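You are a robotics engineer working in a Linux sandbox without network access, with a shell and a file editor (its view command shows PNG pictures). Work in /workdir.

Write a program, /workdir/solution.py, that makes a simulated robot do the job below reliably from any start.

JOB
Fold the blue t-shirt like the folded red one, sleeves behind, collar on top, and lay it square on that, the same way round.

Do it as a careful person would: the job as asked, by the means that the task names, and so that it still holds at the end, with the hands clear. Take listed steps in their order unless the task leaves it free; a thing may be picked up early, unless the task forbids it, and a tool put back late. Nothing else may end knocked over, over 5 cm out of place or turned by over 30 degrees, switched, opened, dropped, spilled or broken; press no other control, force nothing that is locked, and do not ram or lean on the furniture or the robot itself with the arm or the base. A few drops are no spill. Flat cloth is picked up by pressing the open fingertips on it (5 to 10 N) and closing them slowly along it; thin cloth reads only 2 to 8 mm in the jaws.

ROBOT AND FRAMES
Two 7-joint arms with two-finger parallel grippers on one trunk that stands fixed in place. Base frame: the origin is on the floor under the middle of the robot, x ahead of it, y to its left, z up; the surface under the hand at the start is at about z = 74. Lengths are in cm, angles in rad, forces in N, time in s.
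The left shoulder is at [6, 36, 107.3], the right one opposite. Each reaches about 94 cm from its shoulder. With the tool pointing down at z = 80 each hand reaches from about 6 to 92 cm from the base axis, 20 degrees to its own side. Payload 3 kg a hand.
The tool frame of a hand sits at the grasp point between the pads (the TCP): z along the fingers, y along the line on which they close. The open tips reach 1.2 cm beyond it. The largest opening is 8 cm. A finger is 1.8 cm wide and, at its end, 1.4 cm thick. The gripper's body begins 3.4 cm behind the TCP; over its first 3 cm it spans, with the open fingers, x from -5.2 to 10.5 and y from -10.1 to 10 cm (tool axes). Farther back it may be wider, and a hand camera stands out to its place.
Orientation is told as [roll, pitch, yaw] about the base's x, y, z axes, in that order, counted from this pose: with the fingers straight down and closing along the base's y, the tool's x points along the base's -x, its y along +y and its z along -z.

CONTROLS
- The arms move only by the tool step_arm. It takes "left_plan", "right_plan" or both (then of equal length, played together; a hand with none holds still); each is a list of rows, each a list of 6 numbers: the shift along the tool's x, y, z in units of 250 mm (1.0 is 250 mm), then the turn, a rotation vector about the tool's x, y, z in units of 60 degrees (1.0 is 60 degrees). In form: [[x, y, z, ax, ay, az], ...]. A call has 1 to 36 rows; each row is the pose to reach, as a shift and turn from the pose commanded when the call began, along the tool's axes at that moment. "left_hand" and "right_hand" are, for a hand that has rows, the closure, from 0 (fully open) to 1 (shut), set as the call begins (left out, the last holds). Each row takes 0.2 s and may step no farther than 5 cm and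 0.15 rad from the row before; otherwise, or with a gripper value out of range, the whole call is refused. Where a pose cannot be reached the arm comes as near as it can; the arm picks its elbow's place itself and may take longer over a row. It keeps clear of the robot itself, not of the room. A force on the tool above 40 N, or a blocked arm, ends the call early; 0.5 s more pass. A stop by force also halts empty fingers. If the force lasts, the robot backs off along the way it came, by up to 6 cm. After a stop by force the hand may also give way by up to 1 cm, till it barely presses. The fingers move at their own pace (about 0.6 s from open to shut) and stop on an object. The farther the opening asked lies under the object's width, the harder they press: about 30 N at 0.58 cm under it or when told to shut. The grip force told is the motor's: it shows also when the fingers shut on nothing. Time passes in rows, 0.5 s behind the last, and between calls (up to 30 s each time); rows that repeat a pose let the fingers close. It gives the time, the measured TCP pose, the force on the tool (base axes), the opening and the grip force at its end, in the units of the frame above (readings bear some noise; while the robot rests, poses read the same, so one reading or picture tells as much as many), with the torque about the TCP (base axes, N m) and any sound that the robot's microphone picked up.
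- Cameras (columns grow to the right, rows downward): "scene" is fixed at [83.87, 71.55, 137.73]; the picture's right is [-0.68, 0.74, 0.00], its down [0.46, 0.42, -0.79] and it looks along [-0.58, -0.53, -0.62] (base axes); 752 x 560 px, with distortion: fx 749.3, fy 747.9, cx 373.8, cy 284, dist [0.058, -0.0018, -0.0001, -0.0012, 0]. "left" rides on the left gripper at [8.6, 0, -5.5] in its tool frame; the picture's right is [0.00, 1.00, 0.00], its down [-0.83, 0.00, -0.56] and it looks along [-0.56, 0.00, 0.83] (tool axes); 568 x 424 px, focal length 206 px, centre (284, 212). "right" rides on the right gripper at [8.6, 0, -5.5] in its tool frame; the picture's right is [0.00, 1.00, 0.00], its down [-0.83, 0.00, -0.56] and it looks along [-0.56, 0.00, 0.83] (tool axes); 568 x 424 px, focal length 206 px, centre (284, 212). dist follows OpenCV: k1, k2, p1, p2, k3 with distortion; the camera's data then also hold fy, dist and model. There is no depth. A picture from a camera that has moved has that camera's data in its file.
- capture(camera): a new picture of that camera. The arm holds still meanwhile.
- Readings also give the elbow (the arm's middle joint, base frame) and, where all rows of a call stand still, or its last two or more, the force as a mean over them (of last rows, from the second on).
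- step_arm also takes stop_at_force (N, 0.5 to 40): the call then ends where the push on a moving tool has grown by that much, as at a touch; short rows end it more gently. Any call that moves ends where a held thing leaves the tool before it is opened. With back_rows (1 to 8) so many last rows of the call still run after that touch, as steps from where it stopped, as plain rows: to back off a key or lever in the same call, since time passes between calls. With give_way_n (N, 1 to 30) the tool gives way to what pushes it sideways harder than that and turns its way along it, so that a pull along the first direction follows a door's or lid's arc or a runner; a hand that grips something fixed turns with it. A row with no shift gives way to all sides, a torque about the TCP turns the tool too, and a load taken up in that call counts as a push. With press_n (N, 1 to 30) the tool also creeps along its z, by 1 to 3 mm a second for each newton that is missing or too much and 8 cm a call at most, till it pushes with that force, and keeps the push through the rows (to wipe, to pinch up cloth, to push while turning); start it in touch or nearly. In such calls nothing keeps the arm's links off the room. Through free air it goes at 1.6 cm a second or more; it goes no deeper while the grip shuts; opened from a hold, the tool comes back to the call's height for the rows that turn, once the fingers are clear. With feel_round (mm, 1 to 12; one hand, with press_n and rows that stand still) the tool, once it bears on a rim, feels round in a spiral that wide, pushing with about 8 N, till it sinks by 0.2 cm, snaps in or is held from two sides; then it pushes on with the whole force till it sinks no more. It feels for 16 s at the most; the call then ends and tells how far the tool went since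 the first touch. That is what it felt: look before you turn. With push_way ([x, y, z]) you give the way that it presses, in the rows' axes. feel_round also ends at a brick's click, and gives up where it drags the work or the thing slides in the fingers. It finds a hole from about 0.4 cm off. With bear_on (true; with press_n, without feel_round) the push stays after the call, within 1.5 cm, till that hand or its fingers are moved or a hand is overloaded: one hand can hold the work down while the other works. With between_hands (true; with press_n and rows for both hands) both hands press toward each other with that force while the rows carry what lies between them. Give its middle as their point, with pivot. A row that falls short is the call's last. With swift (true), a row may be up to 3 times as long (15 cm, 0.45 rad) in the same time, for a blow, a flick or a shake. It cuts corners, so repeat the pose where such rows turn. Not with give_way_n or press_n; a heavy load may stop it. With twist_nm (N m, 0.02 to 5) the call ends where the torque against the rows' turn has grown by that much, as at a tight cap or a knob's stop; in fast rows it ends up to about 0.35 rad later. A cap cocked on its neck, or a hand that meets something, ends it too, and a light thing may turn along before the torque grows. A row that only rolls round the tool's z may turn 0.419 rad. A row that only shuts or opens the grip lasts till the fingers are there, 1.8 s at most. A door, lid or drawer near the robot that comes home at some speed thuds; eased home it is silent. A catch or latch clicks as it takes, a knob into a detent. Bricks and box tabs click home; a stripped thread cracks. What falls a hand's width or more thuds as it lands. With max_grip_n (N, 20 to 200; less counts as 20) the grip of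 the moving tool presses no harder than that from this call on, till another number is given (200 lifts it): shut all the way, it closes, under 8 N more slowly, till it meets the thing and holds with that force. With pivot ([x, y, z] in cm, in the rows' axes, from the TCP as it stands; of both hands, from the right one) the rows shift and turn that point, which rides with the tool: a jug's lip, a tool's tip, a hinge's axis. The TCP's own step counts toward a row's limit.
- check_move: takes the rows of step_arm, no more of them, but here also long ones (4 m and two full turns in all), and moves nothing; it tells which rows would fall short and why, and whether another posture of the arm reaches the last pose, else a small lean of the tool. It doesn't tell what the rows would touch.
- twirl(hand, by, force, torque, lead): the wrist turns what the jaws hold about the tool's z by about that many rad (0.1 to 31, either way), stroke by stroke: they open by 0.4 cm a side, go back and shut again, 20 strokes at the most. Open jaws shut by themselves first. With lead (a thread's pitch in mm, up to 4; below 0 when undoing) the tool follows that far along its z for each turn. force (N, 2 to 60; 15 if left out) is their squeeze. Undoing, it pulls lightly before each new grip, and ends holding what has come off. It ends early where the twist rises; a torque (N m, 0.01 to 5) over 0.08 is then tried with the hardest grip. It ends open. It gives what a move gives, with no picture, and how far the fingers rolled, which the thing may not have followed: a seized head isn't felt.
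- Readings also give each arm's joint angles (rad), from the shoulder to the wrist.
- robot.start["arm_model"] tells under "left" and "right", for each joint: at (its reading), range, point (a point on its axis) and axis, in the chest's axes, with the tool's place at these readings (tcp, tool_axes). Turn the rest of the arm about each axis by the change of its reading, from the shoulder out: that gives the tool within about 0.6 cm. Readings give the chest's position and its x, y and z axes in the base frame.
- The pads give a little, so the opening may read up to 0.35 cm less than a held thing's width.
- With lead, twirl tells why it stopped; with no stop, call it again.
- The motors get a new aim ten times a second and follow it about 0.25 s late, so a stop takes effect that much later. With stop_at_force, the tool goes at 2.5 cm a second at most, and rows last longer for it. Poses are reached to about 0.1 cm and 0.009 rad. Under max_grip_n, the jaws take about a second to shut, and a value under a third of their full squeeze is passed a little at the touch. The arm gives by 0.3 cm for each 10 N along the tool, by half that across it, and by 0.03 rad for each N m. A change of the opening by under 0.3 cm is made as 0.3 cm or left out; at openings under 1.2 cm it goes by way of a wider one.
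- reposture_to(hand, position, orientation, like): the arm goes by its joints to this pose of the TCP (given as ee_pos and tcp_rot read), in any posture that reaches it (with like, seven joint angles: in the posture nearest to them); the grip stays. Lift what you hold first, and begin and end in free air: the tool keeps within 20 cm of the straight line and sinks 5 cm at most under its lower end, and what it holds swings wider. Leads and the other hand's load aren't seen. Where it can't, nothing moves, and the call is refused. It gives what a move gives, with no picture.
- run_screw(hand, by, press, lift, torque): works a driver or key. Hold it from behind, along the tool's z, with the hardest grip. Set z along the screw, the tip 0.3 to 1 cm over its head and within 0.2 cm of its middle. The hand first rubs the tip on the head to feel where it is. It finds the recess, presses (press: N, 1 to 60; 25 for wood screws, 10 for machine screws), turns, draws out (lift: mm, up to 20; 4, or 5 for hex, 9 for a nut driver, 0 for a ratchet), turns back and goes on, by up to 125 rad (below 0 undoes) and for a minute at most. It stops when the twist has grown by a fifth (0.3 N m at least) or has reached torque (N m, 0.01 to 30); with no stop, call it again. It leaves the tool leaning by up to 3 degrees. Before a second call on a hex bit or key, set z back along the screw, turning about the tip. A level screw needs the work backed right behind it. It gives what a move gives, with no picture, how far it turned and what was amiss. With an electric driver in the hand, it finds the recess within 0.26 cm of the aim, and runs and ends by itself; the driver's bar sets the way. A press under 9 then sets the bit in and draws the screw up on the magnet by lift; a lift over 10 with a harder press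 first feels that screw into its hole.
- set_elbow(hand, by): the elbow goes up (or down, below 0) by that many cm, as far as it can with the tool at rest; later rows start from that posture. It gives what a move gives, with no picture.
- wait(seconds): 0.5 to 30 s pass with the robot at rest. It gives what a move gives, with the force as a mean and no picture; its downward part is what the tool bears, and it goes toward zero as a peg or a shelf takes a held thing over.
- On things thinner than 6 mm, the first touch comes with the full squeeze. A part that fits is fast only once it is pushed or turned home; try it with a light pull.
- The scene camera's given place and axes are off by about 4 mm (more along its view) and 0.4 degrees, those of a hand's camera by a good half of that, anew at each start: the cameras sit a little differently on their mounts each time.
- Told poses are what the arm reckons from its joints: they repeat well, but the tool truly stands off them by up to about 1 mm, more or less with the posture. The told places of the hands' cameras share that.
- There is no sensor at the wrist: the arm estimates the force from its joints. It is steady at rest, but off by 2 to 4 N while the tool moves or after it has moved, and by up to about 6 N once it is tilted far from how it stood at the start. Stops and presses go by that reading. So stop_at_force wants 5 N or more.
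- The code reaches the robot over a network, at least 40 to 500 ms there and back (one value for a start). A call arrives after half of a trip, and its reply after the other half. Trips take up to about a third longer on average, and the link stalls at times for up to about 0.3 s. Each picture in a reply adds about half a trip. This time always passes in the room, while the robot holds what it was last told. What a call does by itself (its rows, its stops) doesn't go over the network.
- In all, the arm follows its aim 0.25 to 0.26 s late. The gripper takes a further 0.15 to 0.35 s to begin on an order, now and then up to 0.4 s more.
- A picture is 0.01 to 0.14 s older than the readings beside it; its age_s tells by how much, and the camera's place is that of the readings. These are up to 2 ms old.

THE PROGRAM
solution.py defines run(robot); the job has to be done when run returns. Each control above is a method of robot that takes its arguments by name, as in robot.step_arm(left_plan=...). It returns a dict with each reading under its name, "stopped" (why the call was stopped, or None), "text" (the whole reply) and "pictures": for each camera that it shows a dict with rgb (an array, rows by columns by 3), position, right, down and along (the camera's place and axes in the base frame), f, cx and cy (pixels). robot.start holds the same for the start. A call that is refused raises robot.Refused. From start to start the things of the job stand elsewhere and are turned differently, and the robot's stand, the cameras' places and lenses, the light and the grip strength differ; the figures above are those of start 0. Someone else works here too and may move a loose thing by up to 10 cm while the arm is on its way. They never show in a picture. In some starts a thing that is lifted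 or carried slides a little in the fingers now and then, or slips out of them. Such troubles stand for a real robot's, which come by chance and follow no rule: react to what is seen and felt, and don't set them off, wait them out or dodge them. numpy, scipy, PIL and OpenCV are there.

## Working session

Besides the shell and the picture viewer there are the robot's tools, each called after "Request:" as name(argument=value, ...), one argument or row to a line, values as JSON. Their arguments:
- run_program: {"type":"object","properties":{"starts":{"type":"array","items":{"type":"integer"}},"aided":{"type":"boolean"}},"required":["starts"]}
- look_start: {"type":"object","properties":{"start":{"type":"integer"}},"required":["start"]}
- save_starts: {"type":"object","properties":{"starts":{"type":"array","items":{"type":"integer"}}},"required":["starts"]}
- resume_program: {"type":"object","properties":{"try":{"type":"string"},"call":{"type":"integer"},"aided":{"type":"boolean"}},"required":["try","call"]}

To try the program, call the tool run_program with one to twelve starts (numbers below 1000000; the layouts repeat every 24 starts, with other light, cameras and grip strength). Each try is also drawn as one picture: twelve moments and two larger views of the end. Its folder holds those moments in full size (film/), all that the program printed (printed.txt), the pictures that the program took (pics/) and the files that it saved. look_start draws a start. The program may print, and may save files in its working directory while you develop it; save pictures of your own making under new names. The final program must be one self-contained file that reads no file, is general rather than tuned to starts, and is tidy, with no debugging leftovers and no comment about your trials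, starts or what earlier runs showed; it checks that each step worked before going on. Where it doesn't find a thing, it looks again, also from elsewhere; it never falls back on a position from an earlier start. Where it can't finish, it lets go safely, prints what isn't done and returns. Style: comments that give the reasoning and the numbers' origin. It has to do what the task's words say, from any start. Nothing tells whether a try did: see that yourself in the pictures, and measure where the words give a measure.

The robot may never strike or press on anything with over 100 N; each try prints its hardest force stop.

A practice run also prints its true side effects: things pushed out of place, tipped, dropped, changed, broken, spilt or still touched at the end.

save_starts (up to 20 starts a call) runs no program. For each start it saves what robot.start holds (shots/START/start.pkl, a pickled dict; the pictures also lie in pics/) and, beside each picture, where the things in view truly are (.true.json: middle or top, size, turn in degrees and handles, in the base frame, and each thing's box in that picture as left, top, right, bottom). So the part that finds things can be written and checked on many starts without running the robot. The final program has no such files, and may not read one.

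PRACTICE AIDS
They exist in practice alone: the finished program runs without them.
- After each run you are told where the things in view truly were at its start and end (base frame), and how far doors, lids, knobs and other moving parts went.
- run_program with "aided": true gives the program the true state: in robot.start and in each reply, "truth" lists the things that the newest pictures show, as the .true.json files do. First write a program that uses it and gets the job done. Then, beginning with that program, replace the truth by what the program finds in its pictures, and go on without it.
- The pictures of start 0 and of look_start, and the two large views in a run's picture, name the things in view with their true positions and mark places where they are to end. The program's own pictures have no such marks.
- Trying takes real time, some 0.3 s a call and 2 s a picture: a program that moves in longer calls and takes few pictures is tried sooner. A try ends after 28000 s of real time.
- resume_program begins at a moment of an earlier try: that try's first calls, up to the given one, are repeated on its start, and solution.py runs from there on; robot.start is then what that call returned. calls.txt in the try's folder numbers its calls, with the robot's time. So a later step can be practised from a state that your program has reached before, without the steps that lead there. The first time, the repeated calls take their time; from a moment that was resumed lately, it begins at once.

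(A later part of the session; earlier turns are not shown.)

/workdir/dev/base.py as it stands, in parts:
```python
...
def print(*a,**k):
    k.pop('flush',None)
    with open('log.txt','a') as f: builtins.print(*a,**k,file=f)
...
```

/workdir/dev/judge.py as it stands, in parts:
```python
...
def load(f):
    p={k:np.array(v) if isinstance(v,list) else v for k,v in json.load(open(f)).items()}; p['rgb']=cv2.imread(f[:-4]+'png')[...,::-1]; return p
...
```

View /tmp/b.png

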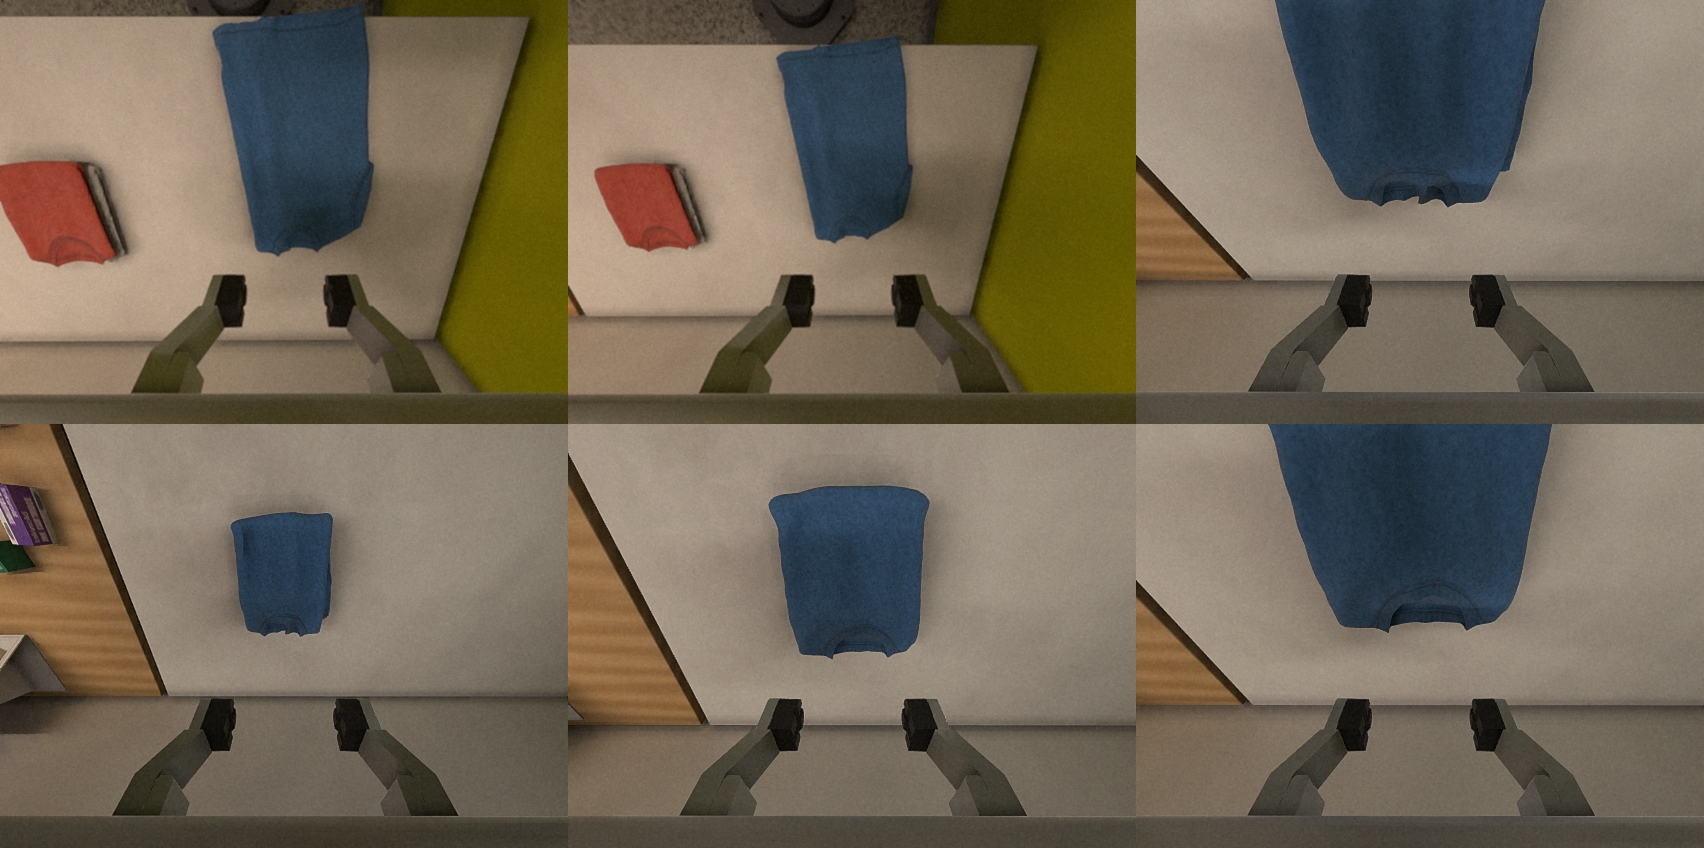

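Request:
run_program(
  starts=[224,225,226,227,228,229,230,231,232,233,234,235],
)

```text
start 224: the program ran to its end; ended at 265 s after 128 calls; force stops 0; side effects: none; picture: runs/065_start224/film.png
truly, at the start (base frame, cm): blue t-shirt middle [68.9, 18.2, 76.8], its own corners (two of the hem, then the upper outer ends) [[65.6, 14.3, 74.2], [66.2, 20.4, 74.2], [62.0, 21.5, 75.0], [72.0, 12.1, 74.1]], the middle of its top edge [74.2, 21.6, 75.5], 20% lying open; folded red t-shirt middle [63.1, -24.1, 77.1], turned -75.0 degrees; folded cream t-shirt middle [64.1, -22.9, 75.0], turned -77.0 degrees
truly, at the end (base frame, cm): blue t-shirt middle [62.3, -23.7, 79.4], its own corners (two of the hem, then the upper outer ends) [[70.0, -13.7, 79.0], [69.5, -24.6, 79.1], [68.3, -25.0, 79.4], [69.1, -25.1, 80.2]], the middle of its top edge [73.8, -21.3, 78.3], 29% lying open; folded red t-shirt middle [63.1, -24.2, 77.1], turned -75.0 degrees; folded cream t-shirt middle [64.1, -22.9, 75.0], turned -77.0 degrees; small power bank middle [53.8, -63.0, 75.1], turned -85.0 degrees
Done: the blue shirt lies folded on the red one.

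start 225: the program ran to its end; ended at 283 s after 128 calls; force stops 0; side effects: none; picture: runs/065_start225/film.png
truly, at the start (base frame, cm): blue t-shirt middle [65.0, 3.7, 76.8], its own corners (two of the hem, then the upper outer ends) [[60.1, 2.1, 74.2], [63.8, 7.0, 74.2], [60.8, 10.1, 75.0], [64.3, -3.2, 74.1]], the middle of its top edge [71.2, 3.7, 75.5], 20% lying open; folded red t-shirt middle [68.3, -34.3, 77.1], turned -64.0 degrees; folded cream t-shirt middle [69.0, -33.8, 75.0], turned -66.0 degrees
truly, at the end (base frame, cm): blue t-shirt middle [67.2, -34.3, 79.4], its own corners (two of the hem, then the upper outer ends) [[72.3, -27.7, 78.8], [74.2, -33.9, 78.8], [70.7, -29.3, 78.9], [73.4, -33.3, 79.7]], the middle of its top edge [77.6, -27.7, 78.3], 30% lying open; folded red t-shirt middle [68.3, -34.3, 77.1], turned -63.0 degrees; folded cream t-shirt middle [69.0, -33.8, 75.0], turned -66.0 degrees
Done: the blue shirt lies folded on the red one.

start 226: the program ran to its end; ended at 259 s after 128 calls; force stops 0; side effects: none; picture: runs/065_start226/film.png
truly, at the start (base frame, cm): blue t-shirt middle [66.2, 1.9, 76.8], its own corners (two of the hem, then the upper outer ends) [[61.7, -0.5, 74.2], [64.5, 4.9, 74.2], [61.0, 7.5, 75.0], [66.7, -5.0, 74.1]], the middle of its top edge [72.4, 3.0, 75.5], 20% lying open; folded red t-shirt middle [53.5, -25.6, 77.1], turned -63.0 degrees; folded cream t-shirt middle [54.2, -25.2, 75.0], turned -65.0 degrees
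truly, at the end (base frame, cm): blue t-shirt middle [52.8, -25.5, 79.3], its own corners (two of the hem, then the upper outer ends) [[58.0, -18.4, 79.2], [60.0, -24.6, 78.9], [57.5, -20.2, 78.8], [59.1, -23.1, 79.7]], the middle of its top edge [63.5, -20.8, 78.5], 30% lying open; folded red t-shirt middle [53.5, -25.6, 77.1], turned -63.0 degrees; folded cream t-shirt middle [54.2, -25.2, 75.0], turned -65.0 degrees
Done: the blue shirt lies folded on the red one.

start 227: the program ran to its end; ended at 379 s after 171 calls; force stops 0; side effects: none; picture: runs/065_start227/film.png
truly, at the start (base frame, cm): blue t-shirt middle [64.8, 3.3, 76.8], its own corners (two of the hem, then the upper outer ends) [[62.5, -1.3, 74.2], [61.6, 4.8, 74.2], [57.3, 4.8, 75.0], [69.2, -2.0, 74.1]], the middle of its top edge [69.1, 7.8, 75.5], 20% lying open; folded red t-shirt middle [64.7, -31.8, 77.1], turned -116.0 degrees; folded cream t-shirt middle [65.6, -31.4, 75.0], turned -119.0 degrees
truly, at the end (base frame, cm): blue t-shirt middle [64.3, -31.6, 79.4], its own corners (two of the hem, then the upper outer ends) [[76.2, -29.6, 78.7], [69.3, -38.1, 78.8], [69.5, -33.9, 78.8], [67.8, -34.4, 79.8]], the middle of its top edge [74.4, -37.0, 78.3], 29% lying open; folded red t-shirt middle [64.7, -31.8, 77.1], turned -116.0 degrees; folded cream t-shirt middle [65.6, -31.4, 75.0], turned -119.0 degrees
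Done: the blue shirt lies folded on the red one.

start 228: the program ran to its end; ended at 1046 s after 457 calls; force stops 0; side effects: none; picture: runs/065_start228/film.png
truly, at the start (base frame, cm): blue t-shirt middle [66.1, -3.3, 76.8], its own corners (two of the hem, then the upper outer ends) [[61.9, -6.2, 74.2], [64.1, -0.5, 74.2], [60.3, 1.6, 75.0], [67.4, -10.1, 74.1]], the middle of its top edge [72.1, -1.5, 75.5], 20% lying open; folded red t-shirt middle [74.7, -28.1, 77.1], turned -112.0 degrees; folded cream t-shirt middle [75.6, -27.6, 75.0], turned -115.0 degrees
truly, at the end (base frame, cm): blue t-shirt middle [74.1, -28.2, 79.4], its own corners (two of the hem, then the upper outer ends) [[86.1, -24.7, 78.6], [78.4, -35.7, 78.5], [79.6, -29.5, 78.8], [78.1, -31.7, 79.6]], the middle of its top edge [84.5, -32.9, 78.3], 30% lying open; folded red t-shirt middle [74.7, -28.1, 77.1], turned -112.0 degrees
Setback: the left hand has no cloth in it
Setback: the shirt did not come to lie flat
Done: the blue shirt lies folded on the red one.

start 229: the program ran to its end; ended at 350 s after 156 calls; force stops 0; side effects: none; picture: runs/065_start229/film.png
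truly, at the start (base frame, cm): blue t-shirt middle [68.0, 6.3, 76.8], its own corners (two of the hem, then the upper outer ends) [[64.7, 2.4, 74.2], [65.3, 8.5, 74.2], [61.1, 9.5, 75.0], [71.0, 0.1, 74.1]], the middle of its top edge [73.3, 9.6, 75.5], 20% lying open; folded red t-shirt middle [57.7, -33.5, 77.1], turned -59.0 degrees; folded cream t-shirt middle [58.3, -33.0, 75.0], turned -62.0 degrees
truly, at the end (base frame, cm): blue t-shirt middle [56.8, -33.8, 79.5], its own corners (two of the hem, then the upper outer ends) [[60.5, -28.0, 78.9], [64.3, -32.5, 78.8], [59.8, -28.7, 78.9], [59.1, -27.9, 79.1]], the middle of its top edge [67.0, -27.4, 78.6], 29% lying open; folded red t-shirt middle [57.7, -33.5, 77.1], turned -59.0 degrees; folded cream t-shirt middle [58.3, -33.0, 75.0], turned -62.0 degrees
Done: the blue shirt lies folded on the red one.

start 230: the program ran to its end; ended at 273 s after 128 calls; force stops 0; side effects: none; picture: runs/065_start230/film.png
truly, at the start (base frame, cm): blue t-shirt middle [63.8, 2.0, 76.8], its own corners (two of the hem, then the upper outer ends) [[59.2, -0.3, 74.2], [62.2, 5.1, 74.2], [58.7, 7.8, 75.0], [64.1, -4.9, 74.1]], the middle of its top edge [70.0, 3.0, 75.5], 20% lying open; folded red t-shirt middle [74.1, -27.8, 77.1], turned -82.0 degrees; folded cream t-shirt middle [75.3, -26.8, 75.0], turned -85.0 degrees
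truly, at the end (base frame, cm): blue t-shirt middle [74.1, -28.3, 79.5], its own corners (two of the hem, then the upper outer ends) [[81.8, -22.1, 78.6], [81.8, -29.0, 78.8], [78.6, -25.9, 79.2], [80.5, -29.3, 80.6]], the middle of its top edge [85.5, -27.0, 78.3], 28% lying open; folded red t-shirt middle [74.1, -27.8, 77.1], turned -82.0 degrees
Done: the blue shirt lies folded on the red one.

start 231: the program ran to its end; ended at 297 s after 128 calls; force stops 0; side effects: none; picture: runs/065_start231/film.png
truly, at the start (base frame, cm): blue t-shirt middle [66.2, 9.2, 76.8], its own corners (two of the hem, then the upper outer ends) [[64.1, 4.5, 74.2], [63.0, 10.6, 74.2], [58.7, 10.4, 75.0], [70.9, 4.1, 74.1]], the middle of its top edge [70.4, 13.9, 75.5], 20% lying open; folded red t-shirt middle [55.9, -23.1, 77.1], turned -64.0 degrees; folded cream t-shirt middle [56.6, -22.6, 75.0], turned -66.0 degrees
truly, at the end (base frame, cm): blue t-shirt middle [55.6, -24.0, 79.4], its own corners (two of the hem, then the upper outer ends) [[62.5, -16.3, 78.8], [65.2, -22.7, 78.7], [59.2, -21.4, 79.9], [60.9, -25.0, 80.1]], the middle of its top edge [64.3, -20.3, 78.3], 28% lying open; folded red t-shirt middle [55.9, -23.1, 77.1], turned -64.0 degrees; folded cream t-shirt middle [56.6, -22.6, 75.0], turned -66.0 degrees
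Done: the blue shirt lies folded on the red one.

start 232: the program ran to its end; ended at 333 s after 154 calls; force stops 0; side effects: none; picture: runs/065_start232/film.png
truly, at the start (base frame, cm): blue t-shirt middle [56.6, 3.7, 76.8], its own corners (two of the hem, then the upper outer ends) [[52.4, 0.8, 74.2], [54.5, 6.5, 74.2], [50.7, 8.6, 75.0], [58.0, -3.0, 74.1]], the middle of its top edge [62.6, 5.7, 75.5], 20% lying open; folded red t-shirt middle [61.4, -25.4, 77.1], turned -91.0 degrees; folded cream t-shirt middle [62.4, -25.2, 75.0], turned -93.0 degrees
truly, at the end (base frame, cm): blue t-shirt middle [61.3, -25.8, 79.4], its own corners (two of the hem, then the upper outer ends) [[67.9, -22.3, 79.7], [69.1, -27.6, 79.2], [65.1, -22.5, 79.8], [65.4, -30.8, 79.5]], the middle of its top edge [72.5, -26.0, 78.3], 28% lying open; folded red t-shirt middle [61.4, -25.4, 77.1], turned -91.0 degrees; folded cream t-shirt middle [62.4, -25.2, 75.0], turned -93.0 degrees
Done: the blue shirt lies folded on the red one.

start 233: the program ran to its end; ended at 297 s after 128 calls; force stops 0; side effects: none; picture: runs/065_start233/film.png
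truly, at the start (base frame, cm): blue t-shirt middle [56.9, -2.7, 76.8], its own corners (two of the hem, then the upper outer ends) [[53.5, -6.6, 74.2], [54.2, -0.5, 74.2], [50.0, 0.6, 75.0], [59.9, -9.0, 74.1]], the middle of its top edge [62.2, 0.5, 75.5], 20% lying open; folded red t-shirt middle [57.1, -27.9, 77.1], turned -90.0 degrees; folded cream t-shirt middle [58.1, -27.6, 75.0], turned -93.0 degrees
truly, at the end (base frame, cm): blue t-shirt middle [56.4, -27.6, 79.5], its own corners (two of the hem, then the upper outer ends) [[64.1, -25.2, 79.0], [63.9, -28.7, 79.1], [60.1, -25.2, 80.1], [61.9, -30.9, 80.4]], the middle of its top edge [67.1, -27.4, 78.3], 27% lying open; folded red t-shirt middle [57.1, -27.9, 77.1], turned -90.0 degrees; folded cream t-shirt middle [58.1, -27.6, 75.0], turned -93.0 degrees
Done: the blue shirt lies folded on the red one.

start 234: the program ran to its end; ended at 292 s after 128 calls; force stops 0; side effects: none; picture: runs/065_start234/film.png
truly, at the start (base frame, cm): blue t-shirt middle [68.0, 3.1, 76.8], its own corners (two of the hem, then the upper outer ends) [[63.2, 1.2, 74.2], [66.6, 6.4, 74.2], [63.4, 9.3, 75.0], [67.8, -3.7, 74.1]], the middle of its top edge [74.2, 3.7, 75.5], 20% lying open; folded red t-shirt middle [71.6, -36.1, 77.1], turned -103.0 degrees; folded cream t-shirt middle [72.6, -36.1, 75.0], turned -106.0 degrees
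truly, at the end (base frame, cm): blue t-shirt middle [69.9, -36.3, 79.3], its own corners (two of the hem, then the upper outer ends) [[80.6, -31.9, 78.7], [72.7, -42.0, 78.7], [76.3, -36.1, 79.2], [75.3, -39.8, 79.9]], the middle of its top edge [82.4, -40.5, 78.3], 31% lying open; folded red t-shirt middle [71.6, -36.1, 77.1], turned -103.0 degrees; folded cream t-shirt middle [72.6, -36.1, 75.0], turned -106.0 degrees
Done: the blue shirt lies folded on the red one.

start 235: the program ran to its end; ended at 259 s after 128 calls; force stops 0; side effects: none; picture: runs/065_start235/film.png
truly, at the start (base frame, cm): blue t-shirt middle [60.0, -2.8, 76.8], its own corners (two of the hem, then the upper outer ends) [[56.2, -6.3, 74.2], [57.5, -0.3, 74.2], [53.5, 1.2, 75.0], [62.3, -9.3, 74.1]], the middle of its top edge [65.6, -0.1, 75.5], 20% lying open; folded red t-shirt middle [49.9, -36.1, 77.1], turned -79.0 degrees; folded cream t-shirt middle [51.0, -34.9, 75.0], turned -82.0 degrees
truly, at the end (base frame, cm): blue t-shirt middle [48.8, -36.0, 79.3], its own corners (two of the hem, then the upper outer ends) [[53.9, -31.1, 79.6], [56.1, -38.2, 79.0], [54.6, -32.3, 78.8], [55.3, -36.4, 79.5]], the middle of its top edge [60.7, -33.8, 78.3], 31% lying open; folded red t-shirt middle [49.9, -36.1, 77.1], turned -79.0 degrees; folded cream t-shirt middle [51.0, -34.9, 75.0], turned -82.0 degrees
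Done: the blue shirt lies folded on the red one.
```

```bash
cd /workdir && python3 dev/judge.py 065; cat runs/065_start228/printed.txt
```

```text
224 size 19.3 x 23.1 edges collar +0.1 fold +0.1 left +0.9 right -0.5 turn -2 fill 0.91 out 0.4
225 size 19.5 x 24.4 edges collar +0.9 fold +0.6 left +0.9 right -0.3 turn 3 fill 0.92 out 0.6
226 size 20.1 x 23.2 edges collar +0.5 fold -0.2 left +0.8 right +0.4 turn 1 fill 0.89 out 0.8
227 size 19.2 x 23.0 edges collar +0.1 fold +0.0 left +0.6 right -0.3 turn 0 fill 0.90 out 0.6
228 size 19.8 x 23.2 edges collar -0.1 fold +0.4 left -0.1 right +1.0 turn 0 fill 0.91 out 0.6
229 size 18.7 x 23.7 edges collar +0.3 fold +0.5 left -0.0 right -0.2 turn 0 fill 0.91 out 0.6
230 size 19.5 x 23.2 edges collar +0.8 fold -0.5 left -0.4 right +1.0 turn 2 fill 0.88 out 0.5
231 size 19.0 x 21.9 edges collar -0.5 fold -0.5 left -0.7 right +0.8 turn 0 fill 0.89 out 0.6
232 size 18.2 x 22.2 edges collar +0.3 fold -1.0 left -0.9 right +0.2 turn 0 fill 0.93 out 0.6
233 size 19.2 x 22.9 edges collar -0.0 fold +0.0 left +0.3 right +0.0 turn 1 fill 0.89 out 0.5
234 size 19.6 x 24.5 edges collar +0.4 fold +1.2 left -0.5 right +1.2 turn -3 fill 0.91 out 0.5
235 size 20.3 x 23.9 edges collar +0.1 fold +0.9 left +1.1 right +0.3 turn 0 fill 0.90 out 0.6
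Setback: the left hand has no cloth in it
Setback: the shirt did not come to lie flat
Done: the blue shirt lies folded on the red one.
```

View /tmp/a.png

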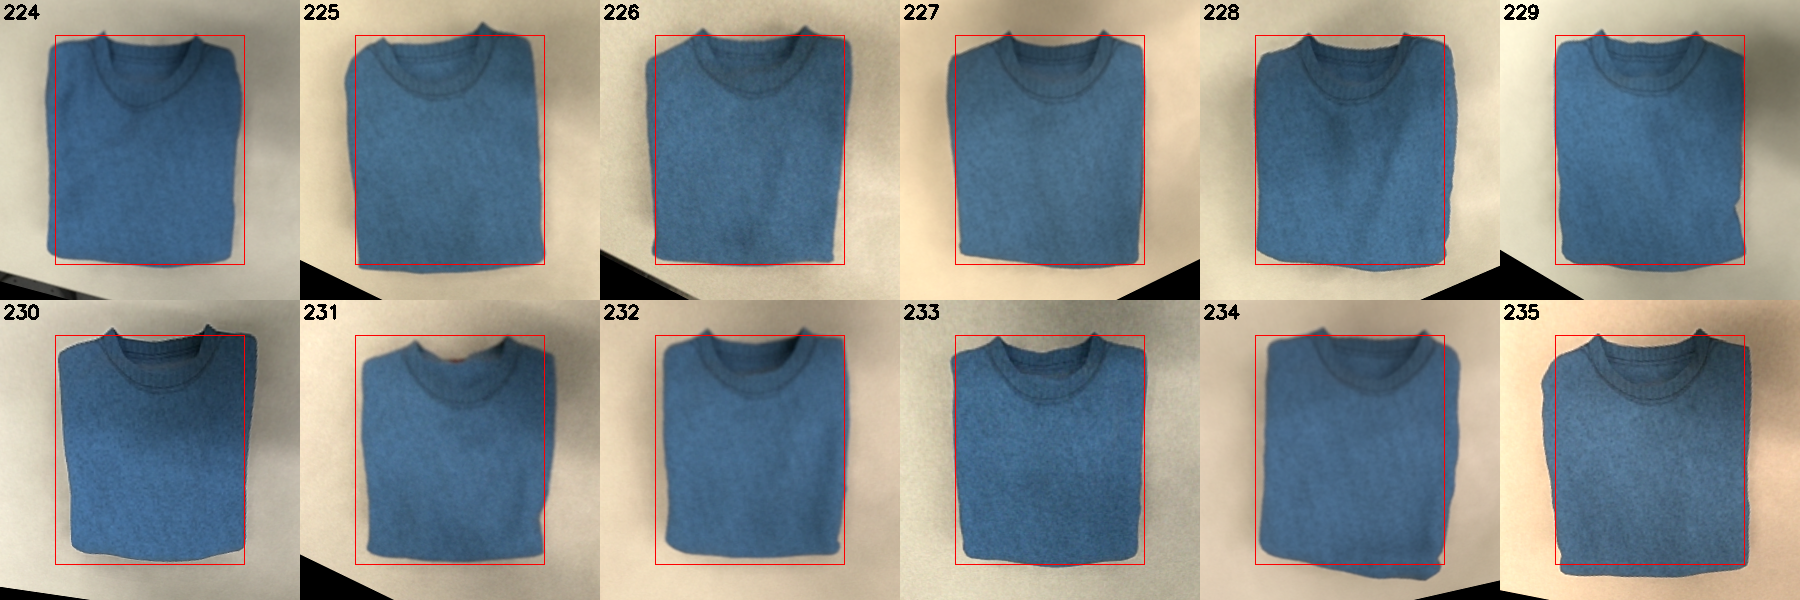

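View /workdir/runs/065_start228/film.png

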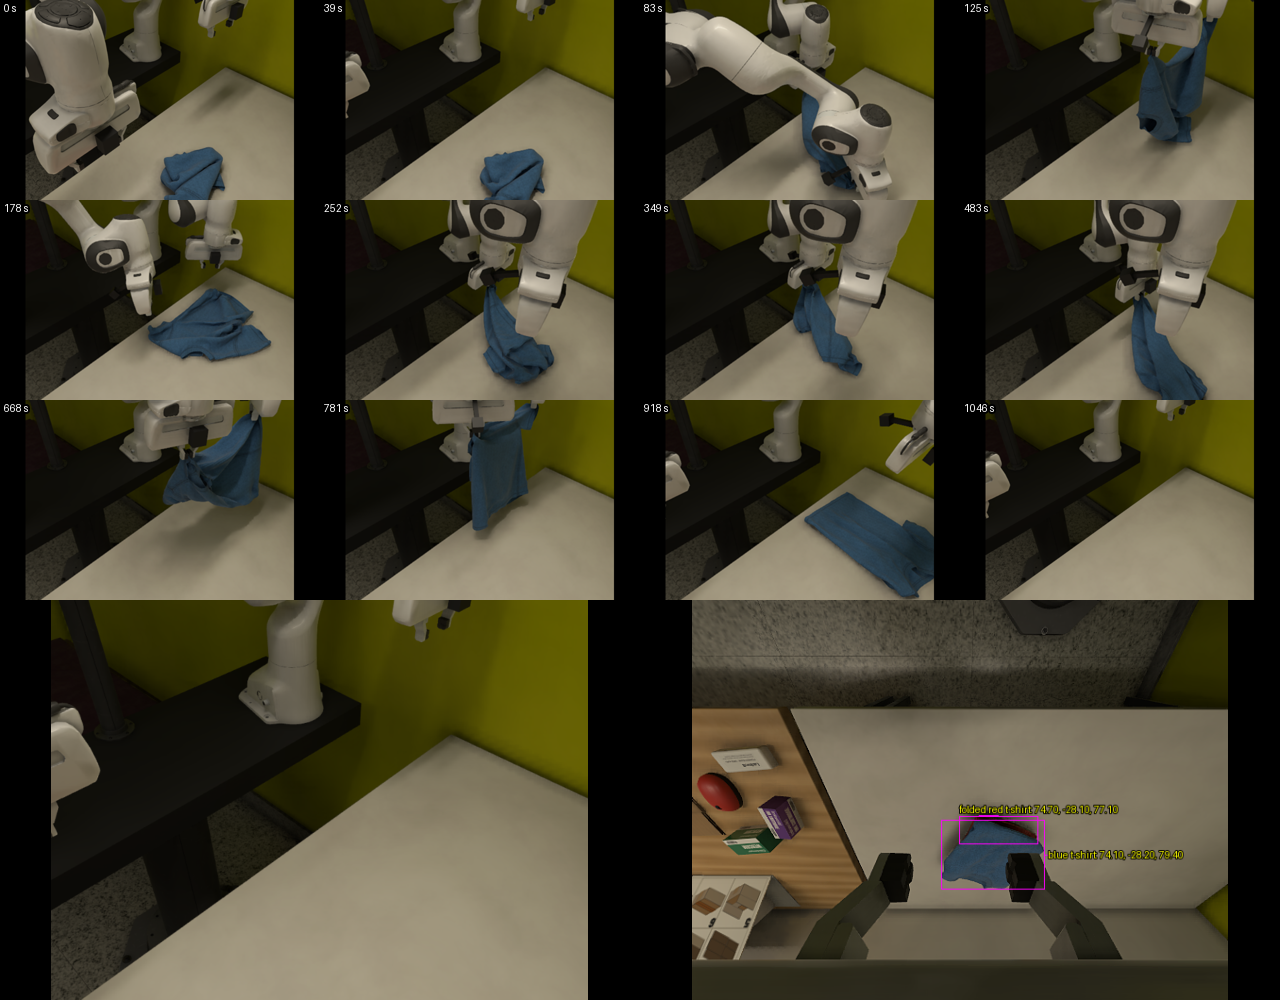

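```bash
cd /workdir && sed -n 1,45p runs/065_start228/calls.txt | cut -c1-260; ls runs/065_start228; echo; grep -il -E "leaves|left the|slip|slid" runs/06[45]_start*/calls.txt; cmp solution.py /tmp/final_v2.py && echo same; grep -n -E "open\(|truth|pickle|imwrite|import " solution.py
```

```text
1 1.1 s wait
2 2.9 s reposture_to
3 5.4 s reposture_to
4 5.5 s capture
5 8.6 s reposture_to
6 12.0 s reposture_to
7 12.1 s capture
8 15.6 s reposture_to
9 18.9 s reposture_to
10 19.0 s capture
11 20.4 s reposture_to
12 20.5 s capture
13 23.8 s reposture_to
14 25.4 s step_arm
15 27.6 s step_arm
16 29.6 s step_arm
17 31.5 s step_arm
18 32.5 s step_arm
19 34.5 s step_arm
20 36.3 s step_arm
21 39.5 s reposture_to
22 42.8 s reposture_to
23 42.9 s capture
24 45.2 s reposture_to
25 45.3 s capture
26 49.4 s reposture_to
27 50.8 s step_arm
28 53.1 s step_arm
29 55.5 s step_arm
30 59.8 s step_arm
31 61.8 s step_arm
32 66.7 s step_arm
33 69.8 s reposture_to
34 70.0 s capture
35 71.3 s step_arm
36 71.4 s capture
37 73.0 s reposture_to
38 74.6 s step_arm
39 76.9 s step_arm
40 83.3 s step_arm
41 86.3 s step_arm
42 88.1 s reposture_to
43 90.1 s step_arm
44 92.3 s step_arm
45 96.5 s step_arm
calls.txt
film
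film.png
pics
printed.txt
solution.py

same
12:from contextlib import suppress
14:import cv2
15:import numpy as np
16:from scipy.ndimage import binary_fill_holes
17:from scipy.spatial.transform import Rotation
```

```bash
cd /workdir && cat dev/judge.py; ls start0/pics; python3 - <<'E'
import json,glob
for f in sorted(glob.glob('shots/0/pics/*.true.json'))[:3]:
    d=json.load(open(f)); print(f, json.dumps(d)[:700])
E
```

```text
"""judge.py RUN: the last overview of each try, in the frame of the true pile (from layouts.json)."""
import sys,glob,re,json; sys.path.insert(0,'/workdir/dev')
from sol import *
LAY=json.load(open('/workdir/dev/layouts.json')); ims=[]; S=10
def load(f):
    p={k:np.array(v) if isinstance(v,list) else v for k,v in json.load(open(f)).items()}; p['rgb']=cv2.imread(f[:-4]+'png')[...,::-1]; return p
for d in sorted(glob.glob('/workdir/runs/%s_*'%sys.argv[1]),key=lambda d:int(d.split('start')[-1])):
    n=int(d.split('start')[-1]); L=LAY[n%24]; fs=sorted(glob.glob(d+'/pics/*.json'),key=lambda f:int(f.split('/')[-1].split('_')[0]))
    p=load(fs[-2]); c=np.array(L['pile'][:2]); up=way(rad(L['yaw'])); left=across(up)
    if n%24==0:  # there the pile may have been nudged: take it from the last picture of the bare pile
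        q=Pile(red_mask(load(fs[-5]),77.6)); print('   pile seen at',q.middle.round(1),round(np.degrees(q.angle))); c,up,left=q.middle,q.up,q.left
    r=np.arange(15,-15,-1/S); g=c+r[:,None,None]*up+r[None,:,None]*left
    im=plan_view(p,79.2,g)[0]; R,G,B=cv2.GaussianBlur(im,(0,0),2).transpose(2,0,1); m=binary_fill_holes(largest(((B-R)/(B+R+10)>.13)&(B>G)))
    i,j=np.nonzero(m); u,v=r[i],r[j]; (cx,cy),(a,b),ang=cv2.minAreaRect(np.c_[u,v].astype(np.float32)); ang=(ang+45)%90-45
    core=cv2.morphologyEx(m.astype(np.uint8),cv2.MORPH_OPEN,cv2.getStructuringElement(cv2.MORPH_ELLIPSE,(41,41)))
    out=cv2.distanceTransform(1-core,cv2.DIST_L2,5)[m].max()/S
    print(n,'size %.1f x %.1f'%(np.ptp(v),np.ptp(u)),'edges collar %+.1f fold %+.1f left %+.1f right %+.1f'%(u.max()-11.45,-u.min()-11.45,v.max()-9.45,-v.min()-9.45),'turn %.0f fill %.2f out %.1f'%(ang,m.sum()/S/S/a/b,out))
    im=np.clip(im*130/np.median(B[m]),0,255).astype(np.uint8)[...,::-1].copy()
    cv2.rectangle(im,(int((15-9.45)*S),int((15-11.45)*S)),(int((15+9.45)*S),int((15+11.45)*S)),(0,0,255),1); cv2.putText(im,str(n),(3,18),0,.6,(0,0,0),2); ims.append(im)
while len(ims)%6: ims.append(ims[0]*0)
cv2.imwrite('/tmp/a.png',np.vstack([np.hstack(ims[i:i+6]) for i in range(0,len(ims),6)]))
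000_left.json
000_left.png
000_right.json
000_right.png
000_scene.json
000_scene.png
shots/0/pics/000_left.true.json {"time_s": 0.0, "things": [{"name": "blue t-shirt", "centre": [57.7, 33.6, 76.8], "corners": [[49.2, 38.7, 74.7], [55.8, 22.6, 75.2], [66.0, 26.1, 74.1], [59.2, 45.2, 76.3]], "top_z": 81.1, "own_corners": [[53.0, 31.4, 74.2], [56.1, 36.7, 74.2], [52.7, 39.4, 75.0], [57.9, 26.7, 74.1]], "lies_open": 0.2, "neck": [63.9, 34.5, 75.5], "box": [143, 168, 252, 241]}, {"name": "folded red t-shirt", "centre": [63.0, -2.3, 77.1], "size": [18.9, 22.9, 2.1], "yaw": -63.0, "tilt": 0, "foot_top_z": [76.1, 78.2], "box": [0, 178, 101, 269]}, {"name": "folded cream t-shirt", "centre": [63.7, -1.9, 75.0], "size": [18.9, 22.9, 2.1], "yaw": -65.0, "tilt": 0, "foot_top_z": [73.8, 76.2], "box": [10, 175, 112, 262
shots/0/pics/000_right.true.json {"time_s": 0.0, "things": [{"name": "blue t-shirt", "centre": [57.7, 33.6, 76.8], "corners": [[49.2, 38.7, 74.7], [55.8, 22.6, 75.2], [66.0, 26.1, 74.1], [59.2, 45.2, 76.3]], "top_z": 81.1, "own_corners": [[53.0, 31.4, 74.2], [56.1, 36.7, 74.2], [52.7, 39.4, 75.0], [57.9, 26.7, 74.1]], "lies_open": 0.2, "neck": [63.9, 34.5, 75.5], "box": [371, 178, 489, 251]}, {"name": "folded red t-shirt", "centre": [63.0, -2.3, 77.1], "size": [18.9, 22.9, 2.1], "yaw": -63.0, "tilt": 0, "foot_top_z": [76.1, 78.2], "box": [191, 187, 308, 277]}, {"name": "folded cream t-shirt", "centre": [63.7, -1.9, 75.0], "size": [18.9, 22.9, 2.1], "yaw": -65.0, "tilt": 0, "foot_top_z": [73.8, 76.2], "box": [202, 184, 310, 
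shots/0/pics/000_scene.true.json {"time_s": 0.0, "things": [{"name": "blue t-shirt", "centre": [57.7, 33.6, 76.8], "corners": [[49.2, 38.7, 74.7], [55.8, 22.6, 75.2], [66.0, 26.1, 74.1], [59.2, 45.2, 76.3]], "top_z": 81.1, "own_corners": [[53.0, 31.4, 74.2], [56.1, 36.7, 74.2], [52.7, 39.4, 75.0], [57.9, 26.7, 74.1]], "lies_open": 0.2, "neck": [63.9, 34.5, 75.5], "box": [161, 410, 376, 571]}, {"name": "folded red t-shirt", "centre": [63.0, -2.3, 77.1], "size": [18.9, 22.9, 2.1], "yaw": -63.0, "tilt": 0, "foot_top_z": [76.1, 78.2], "box": [-14, 278, 150, 422]}, {"name": "folded cream t-shirt", "centre": [63.7, -1.9, 75.0], "size": [18.9, 22.9, 2.1], "yaw": -65.0, "tilt": 0, "foot_top_z": [73.8, 76.2], "box": [-14, 312, 157, 
```

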